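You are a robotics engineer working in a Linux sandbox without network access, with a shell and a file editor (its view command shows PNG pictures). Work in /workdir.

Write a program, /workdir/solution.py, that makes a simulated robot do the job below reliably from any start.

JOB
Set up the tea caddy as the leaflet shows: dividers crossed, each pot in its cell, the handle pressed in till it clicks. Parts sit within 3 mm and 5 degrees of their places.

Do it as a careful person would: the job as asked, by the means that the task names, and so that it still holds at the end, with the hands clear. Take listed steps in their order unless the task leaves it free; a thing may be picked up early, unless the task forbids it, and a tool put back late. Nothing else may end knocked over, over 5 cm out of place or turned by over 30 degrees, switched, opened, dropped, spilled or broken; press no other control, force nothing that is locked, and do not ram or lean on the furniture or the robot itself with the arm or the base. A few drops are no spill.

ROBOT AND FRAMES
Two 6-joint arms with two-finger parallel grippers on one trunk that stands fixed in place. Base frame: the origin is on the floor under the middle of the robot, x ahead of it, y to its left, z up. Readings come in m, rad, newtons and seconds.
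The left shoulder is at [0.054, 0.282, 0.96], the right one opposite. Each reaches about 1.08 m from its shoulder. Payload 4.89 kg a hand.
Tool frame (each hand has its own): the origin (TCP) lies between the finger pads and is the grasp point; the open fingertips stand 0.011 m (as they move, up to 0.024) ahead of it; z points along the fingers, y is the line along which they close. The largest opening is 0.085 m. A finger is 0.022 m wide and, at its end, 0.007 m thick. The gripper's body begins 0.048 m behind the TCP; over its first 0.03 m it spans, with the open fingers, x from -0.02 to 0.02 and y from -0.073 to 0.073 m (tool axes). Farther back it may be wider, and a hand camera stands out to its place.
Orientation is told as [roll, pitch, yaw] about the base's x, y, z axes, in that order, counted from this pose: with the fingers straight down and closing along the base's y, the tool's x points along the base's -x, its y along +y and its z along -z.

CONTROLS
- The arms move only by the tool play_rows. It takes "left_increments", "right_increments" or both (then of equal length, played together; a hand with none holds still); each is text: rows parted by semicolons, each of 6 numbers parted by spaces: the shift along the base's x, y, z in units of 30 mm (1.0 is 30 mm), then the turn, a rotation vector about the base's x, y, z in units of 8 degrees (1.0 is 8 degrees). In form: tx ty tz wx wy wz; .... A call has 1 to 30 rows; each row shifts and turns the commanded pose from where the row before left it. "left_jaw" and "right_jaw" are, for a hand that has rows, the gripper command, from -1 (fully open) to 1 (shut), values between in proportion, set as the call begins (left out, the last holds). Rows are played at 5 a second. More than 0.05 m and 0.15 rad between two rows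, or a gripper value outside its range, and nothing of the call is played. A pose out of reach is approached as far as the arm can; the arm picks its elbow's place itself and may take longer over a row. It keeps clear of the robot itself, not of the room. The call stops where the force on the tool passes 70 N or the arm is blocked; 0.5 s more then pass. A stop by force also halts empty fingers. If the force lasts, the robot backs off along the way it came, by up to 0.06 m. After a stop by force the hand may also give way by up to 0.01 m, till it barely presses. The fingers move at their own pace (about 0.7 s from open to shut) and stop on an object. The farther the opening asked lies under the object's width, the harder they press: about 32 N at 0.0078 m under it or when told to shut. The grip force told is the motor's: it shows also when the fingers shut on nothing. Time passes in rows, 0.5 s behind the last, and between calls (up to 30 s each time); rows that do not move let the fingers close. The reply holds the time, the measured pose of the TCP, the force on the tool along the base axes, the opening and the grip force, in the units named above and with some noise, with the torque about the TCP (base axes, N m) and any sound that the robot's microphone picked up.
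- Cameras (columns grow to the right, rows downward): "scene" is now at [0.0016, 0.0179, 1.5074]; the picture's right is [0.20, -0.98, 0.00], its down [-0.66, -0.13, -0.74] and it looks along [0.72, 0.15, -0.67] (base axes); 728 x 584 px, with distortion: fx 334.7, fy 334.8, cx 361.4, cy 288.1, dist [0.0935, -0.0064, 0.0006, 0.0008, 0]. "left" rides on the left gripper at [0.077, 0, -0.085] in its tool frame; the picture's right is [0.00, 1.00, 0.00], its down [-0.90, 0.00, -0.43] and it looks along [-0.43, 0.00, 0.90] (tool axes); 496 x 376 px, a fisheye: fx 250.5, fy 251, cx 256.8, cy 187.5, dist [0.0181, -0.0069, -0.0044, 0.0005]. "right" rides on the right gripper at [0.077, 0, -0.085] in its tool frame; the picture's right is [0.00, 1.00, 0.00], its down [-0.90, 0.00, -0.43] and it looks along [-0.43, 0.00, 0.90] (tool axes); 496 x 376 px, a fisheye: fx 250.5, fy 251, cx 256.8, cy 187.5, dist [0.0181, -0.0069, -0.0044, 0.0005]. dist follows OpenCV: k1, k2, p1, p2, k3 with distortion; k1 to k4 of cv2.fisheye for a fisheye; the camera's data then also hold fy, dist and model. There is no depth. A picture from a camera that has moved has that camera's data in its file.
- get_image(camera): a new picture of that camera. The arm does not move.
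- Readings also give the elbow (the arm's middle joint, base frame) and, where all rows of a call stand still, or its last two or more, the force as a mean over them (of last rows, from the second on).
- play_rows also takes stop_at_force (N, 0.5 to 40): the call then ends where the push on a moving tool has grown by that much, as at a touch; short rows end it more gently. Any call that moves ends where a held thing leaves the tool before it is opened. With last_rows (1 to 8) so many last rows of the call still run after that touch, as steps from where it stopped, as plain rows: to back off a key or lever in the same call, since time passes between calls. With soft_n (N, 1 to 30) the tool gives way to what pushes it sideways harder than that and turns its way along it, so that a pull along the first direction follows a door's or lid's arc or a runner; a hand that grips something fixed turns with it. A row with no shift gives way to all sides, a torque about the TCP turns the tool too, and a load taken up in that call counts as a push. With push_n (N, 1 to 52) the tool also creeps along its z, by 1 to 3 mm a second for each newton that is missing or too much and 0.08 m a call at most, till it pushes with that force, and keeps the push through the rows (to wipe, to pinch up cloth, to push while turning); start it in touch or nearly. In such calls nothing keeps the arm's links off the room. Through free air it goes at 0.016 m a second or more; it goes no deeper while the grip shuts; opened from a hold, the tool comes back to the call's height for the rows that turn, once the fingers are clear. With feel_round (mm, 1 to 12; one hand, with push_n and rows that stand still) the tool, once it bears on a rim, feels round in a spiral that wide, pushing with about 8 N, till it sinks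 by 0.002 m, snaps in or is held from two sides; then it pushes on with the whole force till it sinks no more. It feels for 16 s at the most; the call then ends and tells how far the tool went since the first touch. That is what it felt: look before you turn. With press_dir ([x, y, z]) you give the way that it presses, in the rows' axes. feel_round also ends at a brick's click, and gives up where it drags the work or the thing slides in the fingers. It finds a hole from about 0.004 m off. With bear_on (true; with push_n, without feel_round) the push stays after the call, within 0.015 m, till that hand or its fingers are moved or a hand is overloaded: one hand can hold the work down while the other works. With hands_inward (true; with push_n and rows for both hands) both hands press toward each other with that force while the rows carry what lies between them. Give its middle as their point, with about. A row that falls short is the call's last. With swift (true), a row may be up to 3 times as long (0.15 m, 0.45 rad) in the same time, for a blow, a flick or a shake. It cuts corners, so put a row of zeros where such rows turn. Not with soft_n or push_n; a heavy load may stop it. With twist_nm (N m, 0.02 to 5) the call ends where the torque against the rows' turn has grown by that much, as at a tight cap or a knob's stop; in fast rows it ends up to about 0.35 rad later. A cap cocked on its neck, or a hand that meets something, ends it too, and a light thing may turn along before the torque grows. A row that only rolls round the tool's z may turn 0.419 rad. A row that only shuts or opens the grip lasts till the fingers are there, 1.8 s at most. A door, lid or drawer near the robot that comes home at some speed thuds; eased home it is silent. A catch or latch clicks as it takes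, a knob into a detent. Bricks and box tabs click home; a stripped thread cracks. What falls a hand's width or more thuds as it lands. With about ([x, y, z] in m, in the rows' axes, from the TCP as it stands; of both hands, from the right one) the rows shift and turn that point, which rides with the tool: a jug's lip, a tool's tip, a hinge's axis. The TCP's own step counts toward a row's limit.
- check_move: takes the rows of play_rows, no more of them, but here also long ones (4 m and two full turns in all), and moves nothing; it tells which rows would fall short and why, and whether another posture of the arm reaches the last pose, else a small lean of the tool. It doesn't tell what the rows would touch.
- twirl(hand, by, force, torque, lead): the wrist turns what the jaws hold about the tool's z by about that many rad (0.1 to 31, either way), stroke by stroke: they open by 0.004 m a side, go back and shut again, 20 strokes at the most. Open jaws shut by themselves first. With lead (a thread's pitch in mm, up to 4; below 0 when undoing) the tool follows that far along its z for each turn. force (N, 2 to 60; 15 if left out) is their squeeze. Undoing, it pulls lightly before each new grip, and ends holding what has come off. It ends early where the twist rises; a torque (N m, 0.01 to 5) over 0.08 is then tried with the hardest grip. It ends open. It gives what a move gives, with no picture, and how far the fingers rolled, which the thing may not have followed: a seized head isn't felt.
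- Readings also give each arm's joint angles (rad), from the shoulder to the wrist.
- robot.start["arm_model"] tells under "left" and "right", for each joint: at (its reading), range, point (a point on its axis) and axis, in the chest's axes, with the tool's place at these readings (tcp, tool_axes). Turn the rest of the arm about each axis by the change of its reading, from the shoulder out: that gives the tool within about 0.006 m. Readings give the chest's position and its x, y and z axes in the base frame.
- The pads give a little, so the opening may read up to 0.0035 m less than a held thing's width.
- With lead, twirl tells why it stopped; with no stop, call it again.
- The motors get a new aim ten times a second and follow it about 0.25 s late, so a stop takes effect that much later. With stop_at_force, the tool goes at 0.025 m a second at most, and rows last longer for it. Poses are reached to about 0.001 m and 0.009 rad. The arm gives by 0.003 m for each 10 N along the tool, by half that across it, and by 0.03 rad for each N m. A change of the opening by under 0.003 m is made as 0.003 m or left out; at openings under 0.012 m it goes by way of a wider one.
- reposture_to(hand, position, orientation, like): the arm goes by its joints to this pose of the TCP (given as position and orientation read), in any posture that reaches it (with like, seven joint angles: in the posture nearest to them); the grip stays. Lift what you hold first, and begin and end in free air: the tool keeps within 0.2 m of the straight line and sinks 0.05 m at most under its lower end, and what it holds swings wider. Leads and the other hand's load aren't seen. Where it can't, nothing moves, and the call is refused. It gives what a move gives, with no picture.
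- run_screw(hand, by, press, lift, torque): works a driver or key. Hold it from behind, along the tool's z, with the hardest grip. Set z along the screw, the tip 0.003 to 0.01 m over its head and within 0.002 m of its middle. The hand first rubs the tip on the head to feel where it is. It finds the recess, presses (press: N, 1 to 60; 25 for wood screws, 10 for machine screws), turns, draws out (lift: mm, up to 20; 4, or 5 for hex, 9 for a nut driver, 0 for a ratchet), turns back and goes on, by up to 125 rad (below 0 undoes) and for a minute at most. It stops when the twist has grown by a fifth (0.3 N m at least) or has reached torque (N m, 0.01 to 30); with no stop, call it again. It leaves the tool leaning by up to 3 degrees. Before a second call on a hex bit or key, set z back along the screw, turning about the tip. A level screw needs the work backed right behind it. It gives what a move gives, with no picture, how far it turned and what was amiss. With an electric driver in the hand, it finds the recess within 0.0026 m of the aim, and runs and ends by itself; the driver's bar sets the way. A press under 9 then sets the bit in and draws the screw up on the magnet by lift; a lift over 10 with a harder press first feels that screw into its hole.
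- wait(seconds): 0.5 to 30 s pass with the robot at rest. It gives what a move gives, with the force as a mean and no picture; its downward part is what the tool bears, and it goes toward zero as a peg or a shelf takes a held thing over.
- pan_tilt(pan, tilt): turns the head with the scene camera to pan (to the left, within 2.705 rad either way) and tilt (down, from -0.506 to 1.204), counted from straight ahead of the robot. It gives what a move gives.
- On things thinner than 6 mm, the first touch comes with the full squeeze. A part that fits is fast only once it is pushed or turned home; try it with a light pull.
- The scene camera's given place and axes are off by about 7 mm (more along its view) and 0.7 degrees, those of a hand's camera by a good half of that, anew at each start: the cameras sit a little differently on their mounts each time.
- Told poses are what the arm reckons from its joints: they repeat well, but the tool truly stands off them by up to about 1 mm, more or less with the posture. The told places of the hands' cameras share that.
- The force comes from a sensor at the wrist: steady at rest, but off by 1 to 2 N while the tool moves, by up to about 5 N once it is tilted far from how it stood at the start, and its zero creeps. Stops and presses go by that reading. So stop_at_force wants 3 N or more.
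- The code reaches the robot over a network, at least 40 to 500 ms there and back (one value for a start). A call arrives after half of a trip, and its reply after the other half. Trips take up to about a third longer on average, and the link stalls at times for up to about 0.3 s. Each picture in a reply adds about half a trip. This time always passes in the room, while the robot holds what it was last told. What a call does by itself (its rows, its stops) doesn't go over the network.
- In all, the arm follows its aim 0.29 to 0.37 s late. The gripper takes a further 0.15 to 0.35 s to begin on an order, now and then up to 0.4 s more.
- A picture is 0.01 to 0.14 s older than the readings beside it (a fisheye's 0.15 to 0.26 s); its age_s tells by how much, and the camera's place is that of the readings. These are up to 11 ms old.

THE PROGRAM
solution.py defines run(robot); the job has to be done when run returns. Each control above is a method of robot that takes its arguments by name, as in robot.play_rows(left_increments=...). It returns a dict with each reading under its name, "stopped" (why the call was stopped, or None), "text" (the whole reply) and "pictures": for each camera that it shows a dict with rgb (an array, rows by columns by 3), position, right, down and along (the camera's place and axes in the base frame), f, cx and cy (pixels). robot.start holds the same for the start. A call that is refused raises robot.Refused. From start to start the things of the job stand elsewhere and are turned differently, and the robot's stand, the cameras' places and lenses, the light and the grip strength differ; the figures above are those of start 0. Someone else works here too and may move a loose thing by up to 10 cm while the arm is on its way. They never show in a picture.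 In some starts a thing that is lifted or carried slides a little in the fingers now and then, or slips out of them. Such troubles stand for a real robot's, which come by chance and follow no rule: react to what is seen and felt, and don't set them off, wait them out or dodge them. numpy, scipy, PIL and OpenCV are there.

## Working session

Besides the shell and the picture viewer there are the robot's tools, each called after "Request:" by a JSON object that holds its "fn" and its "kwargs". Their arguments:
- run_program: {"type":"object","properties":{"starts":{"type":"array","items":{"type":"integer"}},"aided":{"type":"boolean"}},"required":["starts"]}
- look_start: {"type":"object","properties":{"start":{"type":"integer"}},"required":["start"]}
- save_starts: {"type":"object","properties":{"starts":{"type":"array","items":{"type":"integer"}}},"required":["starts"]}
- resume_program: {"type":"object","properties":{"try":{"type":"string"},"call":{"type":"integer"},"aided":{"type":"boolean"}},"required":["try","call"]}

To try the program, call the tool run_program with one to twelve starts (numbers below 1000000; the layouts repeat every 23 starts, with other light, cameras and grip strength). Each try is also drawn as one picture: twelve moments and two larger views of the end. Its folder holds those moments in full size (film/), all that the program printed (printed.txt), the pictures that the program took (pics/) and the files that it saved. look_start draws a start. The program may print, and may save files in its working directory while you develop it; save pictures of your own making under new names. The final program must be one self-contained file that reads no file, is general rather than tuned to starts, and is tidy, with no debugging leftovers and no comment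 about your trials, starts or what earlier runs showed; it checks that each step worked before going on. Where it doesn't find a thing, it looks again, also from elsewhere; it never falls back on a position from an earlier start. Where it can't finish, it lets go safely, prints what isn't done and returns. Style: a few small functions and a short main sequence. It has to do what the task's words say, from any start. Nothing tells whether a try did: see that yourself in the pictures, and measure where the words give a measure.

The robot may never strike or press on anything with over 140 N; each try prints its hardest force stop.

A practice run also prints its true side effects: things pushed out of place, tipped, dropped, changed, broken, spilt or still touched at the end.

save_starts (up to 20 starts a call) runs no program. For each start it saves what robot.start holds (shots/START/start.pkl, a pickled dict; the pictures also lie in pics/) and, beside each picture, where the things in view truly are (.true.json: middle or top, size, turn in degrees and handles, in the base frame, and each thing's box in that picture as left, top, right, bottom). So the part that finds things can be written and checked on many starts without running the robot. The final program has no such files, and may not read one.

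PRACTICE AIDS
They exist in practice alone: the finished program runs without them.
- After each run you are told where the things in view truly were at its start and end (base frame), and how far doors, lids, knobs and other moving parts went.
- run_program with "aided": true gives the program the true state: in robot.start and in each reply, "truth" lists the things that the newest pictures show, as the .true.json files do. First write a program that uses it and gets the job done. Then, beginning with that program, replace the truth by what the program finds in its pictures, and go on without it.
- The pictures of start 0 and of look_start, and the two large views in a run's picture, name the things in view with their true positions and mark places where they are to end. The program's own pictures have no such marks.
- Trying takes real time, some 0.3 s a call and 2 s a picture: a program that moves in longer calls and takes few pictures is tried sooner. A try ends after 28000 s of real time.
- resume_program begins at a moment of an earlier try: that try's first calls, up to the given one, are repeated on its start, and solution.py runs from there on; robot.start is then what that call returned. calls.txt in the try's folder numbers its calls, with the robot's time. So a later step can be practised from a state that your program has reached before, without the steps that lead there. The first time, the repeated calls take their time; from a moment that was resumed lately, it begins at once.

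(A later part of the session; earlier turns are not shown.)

```bash
cd /workdir; cat src/f_job.py src/z_debug.py dev/replay.py dev/data.py dev/core.py
```

```text
# ---------------------------------------------------------------- handling the parts

HANDLE_ASIDE = frame(0, -61 * MM, 8 * MM)
IN_RACK = (4 * MM, 1.5 * MM, 0.3 * MM, 0.01, 0.002, 0.02)
IN_HAND = (2 * MM, 0.5 * MM, 1 * MM, 0.004, 0.01, 0.006)
IN_CADDY = (2 * MM, 2 * MM, 2 * MM, 0.02, 0.02, 0.02)


def pick(scene, plan):
    """Grips a part after a close look. False if it has moved, so that a new plan is needed."""
    arm, part, handling = plan.arm, plan.part, HANDLING[plan.part.shape]
    if not arm.calibrated:
        calibrate(scene, arm)
    travel(scene, arm, part.pose @ plan.rock @ plan.grip, opening=handling.take)
    if not scene.confirm(arm, part.carrier or part):
        return False
    if part.carrier:
        scene.refine(scene.views[-1], part, IN_RACK, part.pose)
    grasp = level(part.pose) @ plan.rock @ plan.grip
    if clearance(scene, part, grasp, handling.take) < MM:
        return False
    approach(arm, grasp, part.points[:, 2].max() + 0.018 - grasp[2, 3] + fingertip(handling.width))
    if not arm.feel(grasp) and arm.pose[2, 3] > grasp[2, 3] + 4 * MM:
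        raise Mishap(f"the fingers met something on the way to the {part.name}")
    arm.go(opening=0.0, still=5)
    note('gripped', arm, part)  # dbg
    if not holds_on(arm, part):
        raise Mishap(f"the {part.name} is not between the fingers")
    short = apply(inv(arm.pose), grasp[:3, 3])
    part.carrier, part.local = arm, frame(short[0], 0, short[2]) @ inv(plan.grip)
    return True


def level(pose):
    return frame(*pose[:3, 3], yaw=heading(pose))


def approach(arm, goal, height):
    """Goes to this height over a goal. The arm skips tiny turns, so it comes by way of a larger one."""
    near = raised(goal, height)
    if not arm.go(raised(near, 6 * MM) @ frame(yaw=0.03), near, step=0.025):
        raise Mishap(f"the {arm.hand} hand was stopped")


def place(scene, plan):
    """Carries the held part to its place, lowers it until it rests, and lets go."""
    arm, part, handling = plan.arm, plan.part, HANDLING[plan.part.shape]
    depth = handling.depth if plan.carrier is scene.caddy else 0.0

    def goal():
        return (level(plan.carrier.pose) @ plan.place if plan.carrier else plan.place) @ inv(part.local)

    for attempt in range(5):
        travel(scene, arm, goal())
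        if plan.carrier and not scene.confirm(arm, plan.carrier):
            continue
        view = scene.views[-1] if plan.carrier else scene.look(arm)
        scene.refine(view, part, IN_HAND, arm.pose)
        if depth and part.shape is not POT:
            approach(arm, goal(), depth + 0.016)
            if not scene.confirm(arm, plan.carrier):
                continue
            scene.refine(scene.views[-1], part, IN_HAND, arm.pose)
        approach(arm, goal(), depth + 0.005)
        arm.feel(raised(goal(), -4 * MM))
        note('lowered', arm, part, goal())  # dbg
        if depth and part.shape is HANDLE:
            press(arm, goal())
        if arm.pose[2, 3] - goal()[2, 3] < 6 * MM:
            part.ride(plan.carrier)
            part.slot = plan.place.round(6)
            arm.go(opening=handling.leave, still=4)
            travel(scene, arm, arm.aim)
            return
    raise Mishap(f"the {part.name} did not go in")


def press(arm, goal):
    """Pushes the handle down, harder each time, until it clicks."""
    for force in (25, 32, 40):
        arm.go(raised(goal, -0.03), step=3 * MM, still=1, stop_at_force=force)
        note('lowered', arm, None, goal)  # dbg
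        if arm.reply.get("heard"):
            return


def move(scene, plan):
    """Carries out a plan and checks the outcome. True if the part stands where it was to go."""
    arm, part = plan.arm, plan.part
    note('plan', plan)  # dbg
    if not pick(scene, plan):
        return False
    place(scene, plan)
    scene.confirm(arm, plan.carrier or part)
    if plan.carrier:
        scene.refine(scene.views[-1], part, IN_CADDY, part.pose)
    return True


def recover(scene, arm, part):
    arm.go(still=3)
    scene.look(arm)
    if part.carrier is arm and holds_on(arm, part):
        raise Stuck("still holding")
    if part.carrier is arm:
        part.ride(None)
        part.pose = frame(*part.pose[:2, 3], scene.table)
    arm.go(opening=HANDLING[part.shape].take, still=4)
    travel(scene, arm, arm.aim)
    scene.look(arm)
    if not part.carrier:
        scene.find(part, part.pose[:3, 3], 0.2, upright(part))


def bring(scene, part, carrier, place):
    for _ in range(6):
        plan = plan_move(scene, part, carrier, place)
        try:
            if move(scene, plan) and plan.carrier is carrier:
                return
        except Mishap as mishap:
            print(f"Trying again: {mishap}.")
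            recover(scene, plan.arm, part)
    raise Stuck(f"the {part.name} could not be put in its place")


def run(robot):
    scene = Scene(robot)
    note('scene', scene)  # dbg
    survey(scene)
    for part in scene.parts:
        if part.shape is LONG:
            bring(scene, scene.parts[-1], scene.rack, HANDLE_ASIDE)
        bring(scene, part, scene.caddy, part.home)
    for arm in scene.arms:
        travel(scene, arm, arm.rest)


# ---- development only
import pickle, time, traceback
LOG = dict(calls=[], notes=[])
STATE = dict(n=0, t=0.0, truth={}, robot=None)


def fmt(T):
    return '(%.1f %.1f %.1f | %.2f %.2f %.2f)' % (*T[:3, 3] * 1e3, *Rotation.from_matrix(T[:3, :3]).as_euler('xyz', degrees=True))


def note(kind, *a):
    say = lambda *t: print('[%d %.1fs cpu%.0f]' % (STATE['n'], STATE['t'], time.process_time()), *t, flush=True)
    if kind == 'go':
        arm, goal, opt = a
        r, h = arm.reply, arm.hand
        extra = {k: v for k, v in r.items() if not k.startswith(('left_', 'right_', 'chest', 'head', 'left joints', 'right joints')) and k not in ('text', 'time_s', 'stopped', 'truth', 'pictures')}
        say('  go', h[0], fmt(goal @ DOWN), 'err', np.round((arm.pose - goal)[:3, 3] * 1e3, 1), np.round(turn_between(goal, arm.pose) * 1e3), 'F', r[h + '_ft_force'], 'T', r[h + '_wrist_torque'], 'w %.1f' % (arm.opening * 1e3), r[h + '_grasp_force'], opt or '', r['stopped'] or '', extra or '')
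    elif kind == 'match':
        views, thing, score, pose, radius = a
        say('  match', thing.name, 'r%.2f' % radius, '%.2f' % score, fmt(pose), 'd', np.round((pose - thing.pose)[:3, 3] * 1e3, 1))
    elif kind == 'view':
        a[0].number = len(a[1].views) - 1
        say('view', a[0].number, a[0].arm.hand)
    elif kind == 'refine':
        view, part, score = a
        say('  refine', part.name, '%.2f' % score, fmt(part.pose), 'local', fmt(inv(part.local) @ DOWN if isinstance(part.carrier, Arm) else part.local))
    elif kind == 'calibrated':
        say('calibrated', a[0].hand, fmt(a[0].correction), 'caddy', fmt(a[1].pose), np.round(a[2], 2))
    elif kind == 'lettering':
        if a[1] is not None: say('lettering', a[0], '%.3f' % a[1], 'heading %.1f' % np.degrees(a[2]))
    elif kind == 'plan':
        p = a[0]
        STATE['part'] = p.part.name
        say('PLAN', p.part.name, p.arm.hand, 'cost %.2f' % p.cost, 'grip', fmt(p.rock @ p.grip @ DOWN), 'to', p.carrier and p.carrier.name, fmt(p.place))
    elif kind == 'gripped':
        say('gripped', a[1].name, 'w %.1f' % (a[0].opening * 1e3))
    elif kind == 'lowered':
        say('lowered to %.1f mm over its seat' % ((a[0].pose - a[2])[2, 3] * 1e3))
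    elif kind == 'scene':
        STATE['scene'] = a[0]
    elif kind == 'say':
        say(*a)
    else:
        LOG['notes'].append((kind, STATE['n'], a))
    if kind in ('view', 'match', 'refine') and 'hook' in STATE:
        STATE['hook'](kind, *a)


def watch(reply):
    """Prints what truly changed: in the tool's frame for a held thing."""
    reply = STATE['reading'] = {**STATE.get('reading', {}), **reply}
    things = reply.get('truth') or []
    things = things if isinstance(things, list) else things.get('things', [])
    known = STATE['truth']
    for t in things:
        name, c = t['name'], np.array(t.get('centre', [0, 0, 0]))
        if name.startswith('green mailer'):
            continue
        if name == 'short divider':
            pair = [k for k in known if k.startswith(name)]
            mates = [u for u in things if u['name'] == name]
            if len(pair) < 2 and all(norm(known[k][0] - c) > 0.02 for k in pair):
                name += str(len(pair))
            elif len(mates) == 2 and len(pair) == 2:
                o = np.array([u for u in mates if u is not t][0]['centre'])
                a, b = (known[k][0] for k in pair)
                name = pair[0] if min(norm(a - c), norm(b - o)) <= min(norm(b - c), norm(a - o)) else pair[1]
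            else:
                name = min(pair, key=lambda k: norm(known[k][0] - c))
        local = None
        for h in ('left', 'right'):
            T = frame(*reply[h + '_position'], *reply[h + '_orientation']) @ DOWN
            q = apply(inv(T), c)
            if reply[h + '_grasp_force'] > 10 and reply[h + '_width'] > 0.002 and norm(q) < 0.09 and abs(q[1]) < 0.006 and t['name'].replace('caddy ', '') in STATE.get('part', '').replace('first ', '').replace('second ', '').split('|'):
                local = q
        if name in known:
            c0, l0, t0 = known[name]
            if local is not None and l0 is not None:
                if norm(local - l0) > 0.0022 or abs(t['tilt'] - t0['tilt']) > 2:
                    note('say', '    TRUTH SLID', name, np.round(l0 * 1e3, 1), '->', np.round(local * 1e3, 1), 'tilt', t['tilt'])
                else:
                    local = l0
            elif norm(c - c0) > 0.0018 or abs(t['tilt'] - t0['tilt']) > 1 or abs(wrap((t['yaw'] - t0['yaw']) * DEG)) > 2.5 * DEG:
                if l0 is None and local is None:
                    note('say', '    TRUTH MOVED', name, np.round(c0 * 1e3), t0['yaw'], '->', np.round(c * 1e3), t['yaw'], 'tilt', t['tilt'])
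            if l0 is not None and local is None:
                note('say', '    TRUTH LEFT', name, np.round(c * 1e3), t['yaw'], 'tilt', t['tilt'])
        known[name] = c, local, t


class Recorder:
    def __init__(self, robot):
        self.robot, self.start, self.Refused = robot, robot.start, robot.Refused
        LOG['start'] = dict(robot.start)
        STATE['truth'] = {}
        watch(robot.start)

    def __getattr__(self, name):
        def call(**kw):
            reply = getattr(self.robot, name)(**kw)
            STATE['n'] += 1
            STATE['t'] = reply.get('time_s', STATE['t'])
            LOG['calls'].append((name, kw, dict(reply)))
            watch(reply)
            return reply
        return call


real_run = run


def run(robot):
    try:
        real_run(Recorder(robot))
    except Exception:
        print(traceback.format_exc())
    if not STATE.get('replay'):
        pickle.dump(LOG, open('log.pkl', 'wb'))
"""from replay import *; scene=replay('006_start3', upto=N)"""
import glob,pickle,sys,json,io,contextlib
for _f in sorted(glob.glob('/workdir/src/[a-z]_*.py')): exec(compile(open(_f).read(),_f,'exec'))
from load import sheet
class End(BaseException): pass
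def logof(name):
    return pickle.load(open((glob.glob(f'/workdir/runs/{name}/log.pkl')+glob.glob(f'/workdir/runs/{name}*/log.pkl'))[0],'rb'))
def replay(name,upto=10**9,quiet=True,hook=None):
    log=logof(name); STATE.update(n=0,t=0.,replay=True); LOG['calls'].clear(); LOG['notes'].clear()
    STATE.pop('hook',None)
    if hook: STATE['hook']=hook
    class R:
        start=log['start']; replay=True; i=0
        class Refused(Exception): pass
        def __getattr__(s,n):
            def call(**kw):
                if R.i>=min(upto,len(log['calls'])): raise End
                nm,k,rep=log['calls'][R.i]; R.i+=1
                if nm!=n: print('DIVERGED at',R.i,nm,n,file=sys.stderr); raise End
                return rep
            return call
    with contextlib.redirect_stdout(io.StringIO() if quiet else sys.stdout):
        try: run(R())
        except End: pass
    return STATE['scene']
def overlay(view,things,sc=2,gain=1.3,mask=False):
    im=cv2.resize(np.clip(view.rgb*gain,0,255).astype(np.uint8),None,fx=sc,fy=sc,interpolation=cv2.INTER_CUBIC)
    if mask:
        m=cv2.resize(view.free.astype(np.uint8),None,fx=sc,fy=sc,interpolation=cv2.INTER_NEAREST)
        cv2.drawContours(im,cv2.findContours(m,cv2.RETR_LIST,cv2.CHAIN_APPROX_NONE)[0],-1,(255,0,255),1)
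    for t in things:
        for q in visible_outline(view,t.shape,t.pose,[o for o in things if o is not t])[1]:
            x,y=np.round((q+0.5)*sc-0.5).astype(int); im[max(y,0):y+1+(sc>2),max(x,0):x+1+(sc>2)]=(0,255,255)
    return im
"""Offline pictures of a run with the truth beside them."""
from replay import *
def note(*a): pass
class FakeArm:
    def __init__(s,hand,start):
        s.hand=hand; s.correction=np.eye(4); s.calibrated=True
        s.mount=inv(s.T(start))@View(start['pictures'][hand]).told
    def T(s,r): return frame(*r[s.hand+'_position'],*r[s.hand+'_orientation'])@DOWN
def pictures(name,hand='left'):
    log=logof(name); r=dict(log['start']); arm=FakeArm(hand,r); out=[]; known={}
    def upd(rep):
        t=rep.get('truth') or []; t=t if isinstance(t,list) else t['things']
        sh=[x for x in t if x['name']=='short divider']
        for x in t:
            if x['name']!='short divider': known[x['name']]=x
        known['shorts']=sh
    upd(r)
    for i,(n,k,rep) in enumerate(log['calls'],1):
        r.update(rep); upd(rep)
        if n=='get_image' and k['camera']==hand:
            arm.opening=r[hand+'_width']; v=View(rep['pictures'][hand],arm); v.n=i; v.truth=dict(known); v.pose=arm.T(r); v.force=r[hand+'_grasp_force']; out.append(v)
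    return arm,out
def P(t,z=None): return frame(*t['centre'][:2],t['foot_top_z'][0] if z is None else z,yaw=t['yaw']*DEG)
import glob
for _f in sorted(glob.glob('/workdir/src/[a-y]_*.py')): exec(compile(open(_f).read(),_f,'exec'))
class FakeArm:
    def __init__(s,read,h,pic,correction=None):
        s.opening=read[h+'_width']; s.correction=np.eye(4) if correction is None else correction
        T=frame(*read[h+'_position'],*read[h+'_orientation'])@DOWN
        s.mount=inv(T)@View(pic).told
def overlay(view,things,sc=3,gain=1.3):
    im=cv2.resize(np.clip(view.rgb*gain,0,255).astype(np.uint8),None,fx=sc,fy=sc,interpolation=cv2.INTER_CUBIC)
    m=cv2.resize(view.free.astype(np.uint8),None,fx=sc,fy=sc,interpolation=cv2.INTER_NEAREST)
    cv2.drawContours(im,cv2.findContours(m,cv2.RETR_LIST,cv2.CHAIN_APPROX_NONE)[0],-1,(255,0,255),1)
    for t in things:
        if t.pose is None: continue
        for q in visible_outline(view,t.shape,t.pose,[o for o in things if o is not t and o.pose is not None])[1]:
            x,y=np.round((q+0.5)*sc-0.5).astype(int); im[max(y,0):y+1+(sc>2),max(x,0):x+1+(sc>2)]=(0,255,255)
    return im
def note(*a): pass
import pickle,json,time,sys
def truth(s):
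    tr={}
    for c in('scene','left','right'):
        for t in json.load(open(f'/workdir/shots/{s}/pics/000_{c}.true.json'))['things']: tr[t['name']]=t
    return tr
def true_scene(s):
    class R: start=pickle.load(open(f'/workdir/shots/{s}/start.pkl','rb'))
    sc=Scene(R); tr=truth(s)
    P=lambda n: frame(*tr[n]['centre'][:2],.74,yaw=tr[n]['yaw']*DEG)
    sc.caddy.pose=P('tea caddy'); sc.rack.pose=P('caddy handle')@frame(y=-0.051)
    assert norm(sc.parts[-1].pose[:2,3]-tr['caddy handle']['centre'][:2])<0.004
    for p in sc.parts:
        if p.shape is POT: p.pose=P(p.name)@frame(yaw=-tr[p.name]['yaw']*DEG)
    return sc
```

View /workdir/start0/pics/000_scene.png

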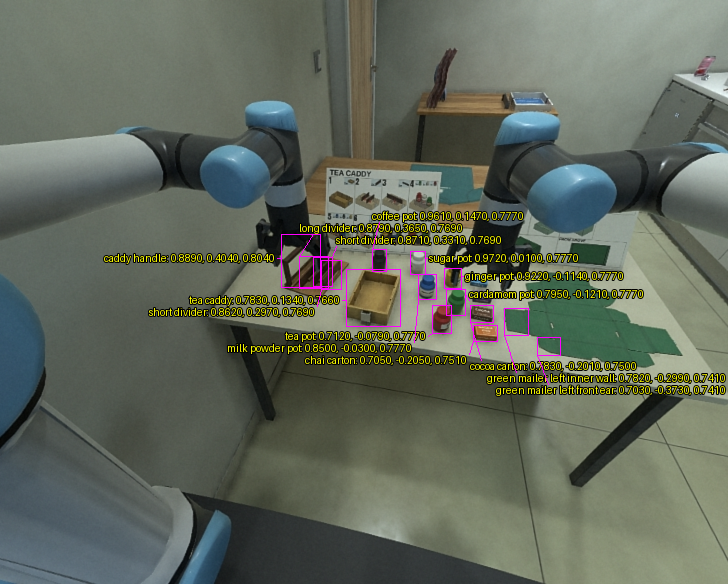

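```bash
cd /workdir; ls runs runs/008_start3 runs/008_start3/film; nproc; free -g; cat runs/008_start3/printed.txt | cut -c1-200 | head -120
```

```text
runs:
003_start3
004_start3
005_start3
006_start3
007_start3
008_start3
009_start0
009_start1
009_start13
009_start9
010_start13
011_start0
012_start0
013_start0
014_start13

runs/008_start3:
calls.txt
film
film.png
log.pkl
pics
printed.txt
solution.py

runs/008_start3/film:
00_0s.png
01_28s.png
02_44s.png
03_64s.png
04_85s.png
05_103s.png
06_134s.png
07_162s.png
08_196s.png
09_234s.png
10_277s.png
11_315s.png
2
               total        used        free      shared  buff/cache   available
Mem:               3           0           3           0           0           3
Swap:              0           0           0
[0 0.0s cpu3]   match caddy r0.50 0.67 (816.8 101.7 737.1 | -0.33 0.21 -86.28) d [ 816.8  101.7 9737.1]
[0 0.0s cpu5]   match rack r0.50 0.71 (787.2 328.8 737.6 | -0.08 0.13 -0.90) d [ 787.2  328.8 9737.6]
[0 0.0s cpu6]   match cardamom pot r0.50 0.71 (855.2 -118.5 740.0 | -0.01 0.04 0.01) d [ 855.2 -118.5 9740. ]
[0 0.0s cpu7]   match sugar pot r0.50 0.84 (678.8 -32.7 740.0 | 0.06 0.04 -0.03) d [ 678.8  -32.7 9740. ]
[0 0.0s cpu7]   match tea pot r0.50 0.78 (686.9 52.3 740.0 | 0.02 -0.03 5.75) d [ 686.9   52.3 9740. ]
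[0 0.0s cpu8]   match milk powder pot r0.50 0.75 (944.0 -99.2 739.8 | -0.03 -0.02 -9.49) d [ 944.   -99.2 9739.8]
[0 0.0s cpu8]   match coffee pot r0.50 0.68 (951.1 27.9 740.0 | 0.01 -0.00 9.05) d [ 951.1   27.9 9740. ]
[0 0.0s cpu9]   match ginger pot r0.50 0.84 (765.9 -100.2 740.0 | 0.03 -0.02 -7.78) d [ 765.9 -100.2 9740. ]
[1 11.7s cpu9]   go r (316.9 -692.5 1138.7 | 0.00 0.00 -67.54) err [0.4 0.5 0.4] [-2. -1.  5.] F [0.5, 0.8, 0.2] T [-0.12, 0.08, 0.01] w 85.3 0.0   
[2 15.2s cpu9]   go l (813.2 161.5 867.1 | 0.00 0.00 -86.28) err [-0.2  0.1  0.4] [-3.  3. -0.] F [-0.2, 0.3, 0.1] T [-0.03, -0.02, 0.01] w 85.3 0.0 {'left_jaw': -1.0}  
[3 15.2s cpu9] view 3 left
[3 15.2s cpu9]   match caddy r0.02 0.70 (824.6 99.0 735.9 | 0.10 0.12 -86.51) d [ 7.8 -2.8 -1.3]
[4 19.6s cpu9]   go l (752.6 100.0 855.3 | -4.50 -8.94 4.10) err [ 0.1  0.6 -0.4] [ 2. -3. -3.] F [-0.1, -0.1, -0.4] T [0.03, -0.02, 0.01] w 85.3 0.2 {'left_jaw': -1.0}  
[5 19.6s cpu9] view 4 left
[5 19.6s cpu10]   match caddy r0.02 0.78 (818.8 99.2 734.7 | -0.15 -0.04 -86.48) d [-5.8  0.2 -1.1]
[6 24.1s cpu10]   go l (822.7 39.3 864.7 | 0.00 0.00 93.62) err [-0.3 -0.5 -0.2] [ 0. -3. -2.] F [-0.2, -0.3, 0.2] T [0.04, -0.02, -0.01] w 85.3 0.0 {'left_jaw': -1.0}  
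[7 24.1s cpu10] view 5 left
[7 24.1s cpu10]   match caddy r0.02 0.84 (817.4 92.4 734.9 | 0.01 -0.26 -86.48) d [-1.4 -6.7  0.1]
[8 28.1s cpu10]   go l (810.0 123.1 864.4 | -21.26 -13.48 35.70) err [ 0.5 -0.2 -0.5] [ 2.  2. -2.] F [0.2, -0.9, 0.3] T [0.16, 0.03, 0.05] w 85.3 0.0 {'left_jaw': -1.0}  
[9 28.1s cpu10] view 6 left
[9 28.1s cpu10]   match caddy r0.02 0.82 (818.9 96.2 733.7 | -0.07 -0.11 -86.46) d [ 1.5  3.8 -1.2]
[9 28.1s cpu11] calibrated left (-3.5 4.3 -3.5 | -0.13 -0.11 -0.11) caddy (821.0 95.5 740.4 | 0.04 -0.19 -86.42) [0.69 0.76 0.83 0.82]
[9 28.1s cpu11]   match rack r0.02 0.75 (790.4 325.5 740.0 | -0.01 0.10 -0.60) d [ 3.2 -3.3  2.4]
[9 28.1s cpu12]   match cardamom pot r0.02 0.74 (869.9 -105.5 740.2 | -0.09 0.01 -0.18) d [14.7 13.   0.2]
[9 28.1s cpu12]   match sugar pot r0.02 0.64 (692.9 -28.8 740.1 | -0.24 0.03 2.29) d [14.   3.9  0.1]
[9 28.1s cpu12]   match tea pot r0.02 0.71 (701.3 57.6 740.1 | -0.06 0.09 7.41) d [14.4  5.3  0.1]
[9 28.1s cpu12]   match milk powder pot r0.02 0.77 (955.1 -114.5 740.2 | -0.11 -0.00 -9.58) d [ 11.1 -15.3   0.4]
[9 28.1s cpu12]   match coffee pot r0.02 0.66 (968.8 44.0 740.4 | 0.03 -0.03 7.57) d [17.7 16.1  0.4]
[9 28.1s cpu12]   match ginger pot r0.02 0.73 (779.1 -93.2 741.4 | 0.12 0.05 -8.05) d [13.2  7.   1.4]
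[9 28.1s cpu12] lettering 0.0 0.141 heading -86.4
[9 28.1s cpu12] lettering 0.0 0.100 heading -86.4
[9 28.1s cpu12] PLAN first short divider left cost 0.27 grip (0.0 0.0 42.2 | 0.00 0.00 0.00) to caddy (-29.5 0.0 10.0 | 0.00 0.00 90.00)
[10 33.3s cpu12]   go l (789.9 266.5 850.7 | -0.01 0.10 -0.60) err [ 0.3 -1.1  0.4] [ 0. -2. -4.] F [0.0, -0.3, -0.1] T [0.04, 0.0, 0.0] w 18.3 0.0 {'left_jaw': 0.5764705882352941}  
[11 33.3s cpu12] view 7 left
[11 33.3s cpu13]   match caddy r0.02 0.69 (822.1 95.0 740.4 | 0.06 -0.13 -86.35) d [ 1.  -0.5 -0.1]
[11 33.3s cpu13]   match rack r0.02 0.76 (791.0 324.1 740.4 | -0.13 0.14 -0.68) d [ 0.6 -1.4  0.4]
[11 33.3s cpu13]   refine first short divider 0.78 (790.6 265.2 748.3 | 0.16 0.14 -0.64) local (0.3 -58.8 7.8 | 0.29 0.00 0.04)
[12 35.5s cpu13]   go l (790.6 265.2 832.7 | 0.00 0.00 -0.64) err [-0.1  0.5 -0.3] [ 0.  0. -5.] F [0.2, 0.3, 0.9] T [-0.04, 0.03, 0.01] w 18.3 0.0   
[13 38.6s cpu13]   go l (790.6 265.2 790.5 | 0.00 0.00 -0.64) err [-0.4  0.5  0.2] [ 0.  0. -5.] F [-0.4, -0.4, 0.9] T [0.05, -0.05, 0.0] w 18.3 0.1 {'stop_at_force': 5}  
[14 41.0s cpu13]   go l (790.6 265.2 790.5 | 0.00 0.00 -0.64) err [-0.4  0.5  0.1] [ 0.  0. -5.] F [-0.5, -0.4, 0.9] T [0.04, -0.07, 0.01] w 4.9 34.7 {'left_jaw': 1.0}  
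[14 41.0s cpu13] gripped first short divider w 4.9
[15 43.9s cpu13]   go l (819.8 124.4 868.7 | 0.00 0.00 3.65) err [-0.2 -0.3  0.3] [-2. -0. -6.] F [-0.5, 0.4, -0.6] T [-0.05, -0.08, -0.01] w 4.9 34.9   
[16 43.9s cpu13] view 8 left
[16 43.9s cpu14]   match caddy r0.02 0.82 (821.3 95.5 740.5 | 0.06 -0.21 -86.43) d [-0.7  0.5  0.1]
[16 43.9s cpu14]   refine first short divider 0.88 (820.3 124.4 827.1 | -0.03 0.23 3.62) local (-0.9 -0.2 41.9 | -0.08 -0.23 -0.30)
[17 46.0s cpu14]   go l (818.6 124.6 850.4 | -0.08 -0.23 3.27) err [0.1 0.4 0.1] [-1. -1. -3.] F [-0.3, 0.2, 0.3] T [-0.01, -0.04, 0.0] w 4.9 34.6   
[18 46.0s cpu14] view 9 left
[18 46.0s cpu14]   match caddy r0.02 0.79 (821.1 95.2 740.5 | 0.07 -0.16 -86.41) d [-0.2 -0.2  0. ]
[18 46.0s cpu14]   refine first short divider 0.87 (819.1 125.0 809.4 | 0.01 0.00 3.40) local (-0.4 -0.0 41.1 | -0.13 -0.29 -0.31)
[19 48.0s cpu14]   go l (818.8 124.6 838.6 | -0.13 -0.29 3.28) err [-0.1  0.3 -0.6] [ 0.  0. -4.] F [0.7, 0.6, 0.0] T [-0.08, 0.1, 0.01] w 4.9 34.5   
[20 51.4s cpu14]   go l (818.8 124.6 787.6 | -0.13 -0.29 3.28) err [0.3 0.3 5. ] [ 0.  2. -4.] F [-0.3, -0.2, 0.9] T [0.02, -0.03, -0.01] w 4.9 34.3 {'stop_at_force': 5} stopped in row 14 (left hand):
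[20 51.4s cpu14] lowered to 1.0 mm over its seat
[21 53.4s cpu14]   go l (819.1 124.9 792.6 | -0.11 -0.17 3.04) err [0.  0.  0.1] [0. 0. 0.] F [-0.7, 0.2, 0.8] T [-0.03, -0.09, -0.01] w 14.8 0.0 {'left_jaw': 0.6470588235294118}  
[22 55.7s cpu14]   go l (819.1 124.9 850.7 | -0.11 -0.17 3.04) err [ 0.1 -0.2 -0.1] [-0. -0. -0.] F [0.0, -0.2, 0.2] T [0.03, 0.01, 0.0] w 14.8 0.0   
[23 55.7s cpu14] view 10 left
[23 55.7s cpu14]   match caddy r0.02 0.81 (821.1 95.2 740.4 | -0.01 -0.17 -86.42) d [-0.1  0.  -0.2]
[23 55.7s cpu14]   refine first short divider 0.80 (819.6 124.3 750.8 | -0.34 -0.56 3.36) local (-29.0 0.3 10.5 | -0.17 -0.57 89.78)
[23 55.7s cpu15] PLAN second short divider left cost 0.54 grip (0.0 -3.8 42.0 | 6.00 0.00 0.00) to caddy (29.5 0.0 10.0 | 0.00 0.00 90.00)
[24 58.5s cpu15]   go l (790.8 296.4 852.1 | 5.87 0.14 -0.68) err [0.2 0.3 0.3] [ 3. -4.  3.] F [-0.3, 0.3, 0.2] T [-0.03, -0.04, -0.01] w 18.0 0.0 {'left_jaw': 0.5764705882352941}  
[25 58.5s cpu15] view 11 left
[25 58.5s cpu15]   match rack r0.02 0.69 (791.0 323.7 740.5 | -0.40 0.09 -0.68) d [ 0.  -0.4  0.1]
[25 58.5s cpu15]   refine second short divider 0.70 (790.8 299.8 748.6 | -0.19 0.09 -0.59) local (0.0 -24.0 8.0 | 0.22 -0.00 0.09)
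[26 60.5s cpu15]   go l (790.7 296.0 833.0 | 6.00 0.00 -0.59) err [-0.1 -0.3 -0.3] [ 1. -2. -4.] F [0.2, 0.1, 0.3] T [-0.02, 0.04, 0.01] w 18.0 0.0   
[27 63.6s cpu15]   go l (790.7 296.0 790.7 | 6.00 0.00 -0.59) err [-0.3 -0.2  0.5] [ 1. -2. -4.] F [0.8, 0.4, 0.4] T [-0.05, 0.12, 0.02] w 18.0 0.1 {'stop_at_force': 5}  
[28 65.9s cpu15]   go l (790.7 296.0 790.7 | 6.00 0.00 -0.59) err [-0.3 -0.2  0.6] [ 1. -2. -4.] F [0.7, 0.7, 0.7] T [-0.05, 0.1, 0.0] w 4.9 34.8 {'left_jaw': 1.0}  
[28 65.9s cpu15] gripped second short divider w 4.9
[29 69.2s cpu15]   go l (822.6 65.8 869.3 | 0.00 0.00 3.58) err [ 0.3 -0.3 -0.3] [2. 3. 0.] F [-0.2, 0.1, -0.2] T [-0.03, -0.03, 0.01] w 4.9 34.0   
[30 69.2s cpu15] view 12 left
[30 69.2s cpu15]   match caddy r0.02 0.82 (820.9 95.6 740.7 | 0.02 0.06 -86.35) d [-0.2  0.3  0.3]
[30 69.2s cpu15]   refine second short divider 0.90 (823.4 66.0 826.5 | 0.23 -0.05 3.84) local (-0.5 -0.3 42.5 | -0.11 0.22 -0.23)
[31 71.4s cpu15]   go l (822.3 65.8 851.2 | -0.11 0.22 3.42) err [0.  0.5 0.1] [ 6. -1. -4.] F [0.6, 0.3, -0.8] T [-0.05, 0.07, 0.01] w 4.9 34.4   
[32 71.4s cpu15] view 13 left
[32 71.4s cpu16]   match caddy r0.02 0.82 (820.9 95.2 740.6 | 0.03 0.02 -86.37) d [ 0.  -0.3 -0.1]
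[32 71.4s cpu16]   refine second short divider 0.89 (822.5 66.4 808.9 | 0.29 -0.09 3.46) local (-0.1 0.1 42.4 | -0.06 0.26 -0.25)
[33 73.6s cpu16]   go l (822.6 65.9 839.9 | -0.06 0.26 3.38) err [-0.3  0.3 -0.3] [ 5. -1.  1.] F [-0.1, 0.0, 0.3] T [0.0, -0.02, 0.01] w 4.9 34.9   
[34 77.1s cpu16]   go l (822.6 65.9 788.9 | -0.06 0.26 3.38) err [0.2 0.1 4.5] [ 5. -2.  1.] F [0.4, -0.2, 0.7] T [0.02, 0.01, 0.01] w 4.9 35.1 {'stop_at_force': 5} stopped in row 14 (left hand): the 
[34 77.1s cpu16] lowered to 0.5 mm over its seat
[35 79.0s cpu16]   go l (822.8 66.0 793.4 | 0.23 0.11 3.44) err [0. 0. 0.] [0. 0. 0.] F [0.6, -0.1, -0.2] T [0.01, 0.09, 0.01] w 14.8 0.0 {'left_jaw': 0.6470588235294118}  
[36 81.3s cpu16]   go l (822.8 66.0 850.8 | 0.23 0.11 3.44) err [-0.1  0.1 -0.4] [-0.  1. -0.] F [-0.1, 0.4, -0.5] T [-0.05, -0.01, 0.0] w 14.8 0.1   
[37 81.3s cpu16] view 14 left
[37 81.3s cpu17]   match caddy r0.02 0.82 (820.9 95.3 740.6 | 0.03 0.08 -86.33) d [ 0.  0. -0.]
[37 81.3s cpu17]   refine second short divider 0.80 (823.3 66.3 751.3 | 0.57 -0.36 3.76) local (29.0 0.5 10.8 | 0.48 -0.32 90.09)
[37 81.3s cpu17] PLAN handle left cost 0.02 grip (0.0 0.0 112.2 | 0.00 0.00 0.00) to rack (0.0 -61.0 8.0 | 0.00 0.00 0.00)
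[38 84.8s cpu17]   go l (791.8 375.6 895.0 | -0.40 0.09 -0.68) err [0.2 0.3 0.4] [-5. -1. -4.] F [0.0, 0.0, 0.0] T [0.01, -0.01, -0.01] w 36.0 0.1 {'left_jaw': 0.15294117647058825}  
[39 84.8s cpu17] view 15 left
[39 84.8s cpu17]   match caddy r0.02 0.74 (822.6 93.9 740.1 | 0.05 -0.09 -86.32) d [ 1.7 -1.4 -0.5]
[39 84.8s cpu17]   match rack r0.02 0.75 (791.4 322.9 739.8 | -0.22 0.02 -0.62) d [ 0.4 -0.8 -0.7]
[39 84.8s cpu17]   refine handle 0.82 (792.0 373.7 747.5 | -0.36 0.00 -0.62) local (0.0 50.8 8.0 | -0.14 -0.02 -0.00)
[40 87.3s cpu17]   go l (792.0 373.7 901.8 | 0.00 0.00 -0.62) err [-0.3 -0.7  0.3] [-5.  0. -1.] F [-0.6, 0.3, 0.2] T [-0.04, -0.08, 0.02] w 36.0 0.0   
[41 90.4s cpu17]   go l (792.0 373.7 859.7 | 0.00 0.00 -0.62) err [-0.4  1.4 -0.9] [-5.  0. -1.] F [0.2, -0.5, 0.7] T [0.07, 0.04, 0.0] w 36.0 0.2 {'stop_at_force': 5}  
[42 92.5s cpu17]   go l (792.0 373.7 859.7 | 0.00 0.00 -0.62) err [-0.5  0.6 -0.8] [-5.  0. -1.] F [-0.1, -0.2, 0.4] T [0.09, -0.01, 0.0] w 18.0 37.1 {'left_jaw': 1.0}  
[42 92.5s cpu17] gripped handle w 18.0
[43 95.2s cpu17]   go l (790.3 261.9 937.8 | 0.00 0.00 -0.62) err [-0.1  0.2 -0.1] [-5.  0. -1.] F [-0.4, -0.1, 0.0] T [0.02, -0.04, 0.0] w 17.7 37.3   
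[44 95.2s cpu17] view 16 left
[44 95.2s cpu18]   match rack r0.02 0.62 (790.9 323.0 739.6 | -0.84 -0.00 -0.27) d [-0.5  0.1 -0.2]
[44 95.2s cpu18]   refine handle 0.82 (790.3 261.6 826.3 | -0.26 0.04 -0.58) local (-0.2 -0.0 111.4 | -0.03 -0.04 -0.11)
[45 97.7s cpu18]   go l (790.4 261.9 864.0 | -0.03 -0.04 -0.38) err [ 0.3  0.4 -0.3] [-5. -1. -2.] F [0.3, -0.2, -0.1] T [0.02, 0.04, 0.01] w 17.7 36.7   
[46 99.0s cpu18]   go l (790.4 261.9 855.0 | -0.03 -0.04 -0.38) err [ 0.7 -0.2  4. ] [-5. -1. -2.] F [-0.5, 0.7, 1.3] T [-0.09, -0.02, -0.02] w 17.7 36.4 {'stop_at_force': 5} stopped in row 4 (left ha
[46 99.0s cpu18] lowered to -0.0 mm over its seat
[47 101.0s cpu18]   go l (791.1 261.7 859.0 | -0.29 -0.11 -0.52) err [0. 0. 0.] [0. 0. 0.] F [-0.4, 0.8, 0.8] T [-0.13, -0.05, 0.01] w 32.5 0.1 {'left_jaw': 0.24705882352941178}  
[48 103.3s cpu18]   go l (791.1 261.7 894.7 | -0.29 -0.11 -0.52) err [-0.3  0.1 -0.4] [-0. -0.  0.] F [0.0, -0.4, -0.3] T [0.05, 0.02, -0.01] w 32.5 0.0   
[49 103.3s cpu18] view 17 left
[49 103.3s cpu18]   match rack r0.02 0.67 (790.8 323.0 740.4 | -0.05 0.29 -0.36) d [-0.   0.   0.8]
[49 103.3s cpu18]   refine handle 0.87 (791.7 262.5 747.6 | 0.22 -0.39 -0.37) local (1.2 -60.5 7.2 | 0.27 -0.68 -0.01)
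[49 103.3s cpu18] PLAN long divider left cost 0.77 grip (0.0 3.8 42.0 | -6.00 0.00 0.00) to caddy (0.0 0.0 10.0 | 0.00 0.00 0.00)
[50 105.8s cpu18]   go l (791.2 337.9 852.2 | -6.05 0.29 -0.36) err [-0.1  0.1  0.1] [-2.  2.  2.] F [-0.4, -0.8, -0.3] T [0.1, -0.05, 0.02] w 18.3 0.0 {'left_jaw': 0.5764705882352941}  
[51 105.8s cpu18] view 18 left
[51 105.8s cpu19]   match rack r0.02 0.74 (792.2 324.0 741.6 | -0.08 0.29 -0.48) d [1.3 0.9 1.2]
[51 105.8s cpu19]   refine long divider 0.81 (791.0 335.0 749.5 | -0.23 0.31 -0.58) local (-1.2 11.0 7.9 | -0.15 0.02 -0.10)
[52 107.9s cpu19]   go l (791.1 338.8 834.2 | -6.00 0.00 -0.58) err [ 0.6  0.3 -0.1] [-3.  3. -2.] F [0.3, -0.3, 0.8] T [0.04, 0.05, 0.0] w 18.3 0.1   
[53 111.0s cpu19]   go l (791.1 338.8 791.5 | -6.00 0.00 -0.58) err [-0.7  0.2 -0.4] [-3.  3. -2.] F [-0.3, -0.1, 0.3] T [0.01, -0.05, 0.02] w 18.3 0.0 {'stop_at_force': 5}  
[54 113.2s cpu19]   go l (791.1 338.8 791.5 | -6.00 0.00 -0.58) err [-0.7  0.2 -0.5] [-3.  3. -2.] F [-0.3, -0.4, 0.2] T [0.06, -0.07, 0.02] w 4.9 34.0 {'left_jaw': 1.0}  
[54 113.2s cpu19] gripped long divider w 4.9
[55 118.3s cpu19]   go l (822.6 94.6 868.2 | 0.00 0.00 -86.32) err [0.5 0.1 0.3] [-2. -5.  6.] F [-0.4, -0.1, -0.6] T [0.01, -0.04, 0.01] w 4.9 34.5   
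[56 118.3s cpu19] view 19 left
[56 118.3s cpu19]   match caddy r0.02 0.83 (820.3 95.7 741.0 | 0.02 -0.09 -86.40) d [-2.4  1.9  0.9]
[56 118.3s cpu19]   refine long divider 0.81 (823.1 94.0 826.8 | 0.51 0.15 -85.73) local (-0.8 0.5 41.7 | -0.22 -0.27 -0.27)
[57 120.5s cpu19]   go l (820.7 96.6 850.6 | -0.22 -0.27 -86.67) err [-0.7  0.  -0.2] [ 3.  1. -0.] F [-0.2, -0.4, 0.1] T [0.06, -0.02, -0.01] w 4.9 33.7   
[58 120.5s cpu19] view 20 left
[58 120.5s cpu20]   match caddy r0.02 0.72 (820.7 95.7 741.0 | 0.03 -0.16 -86.45) d [ 0.4 -0.1  0. ]
```

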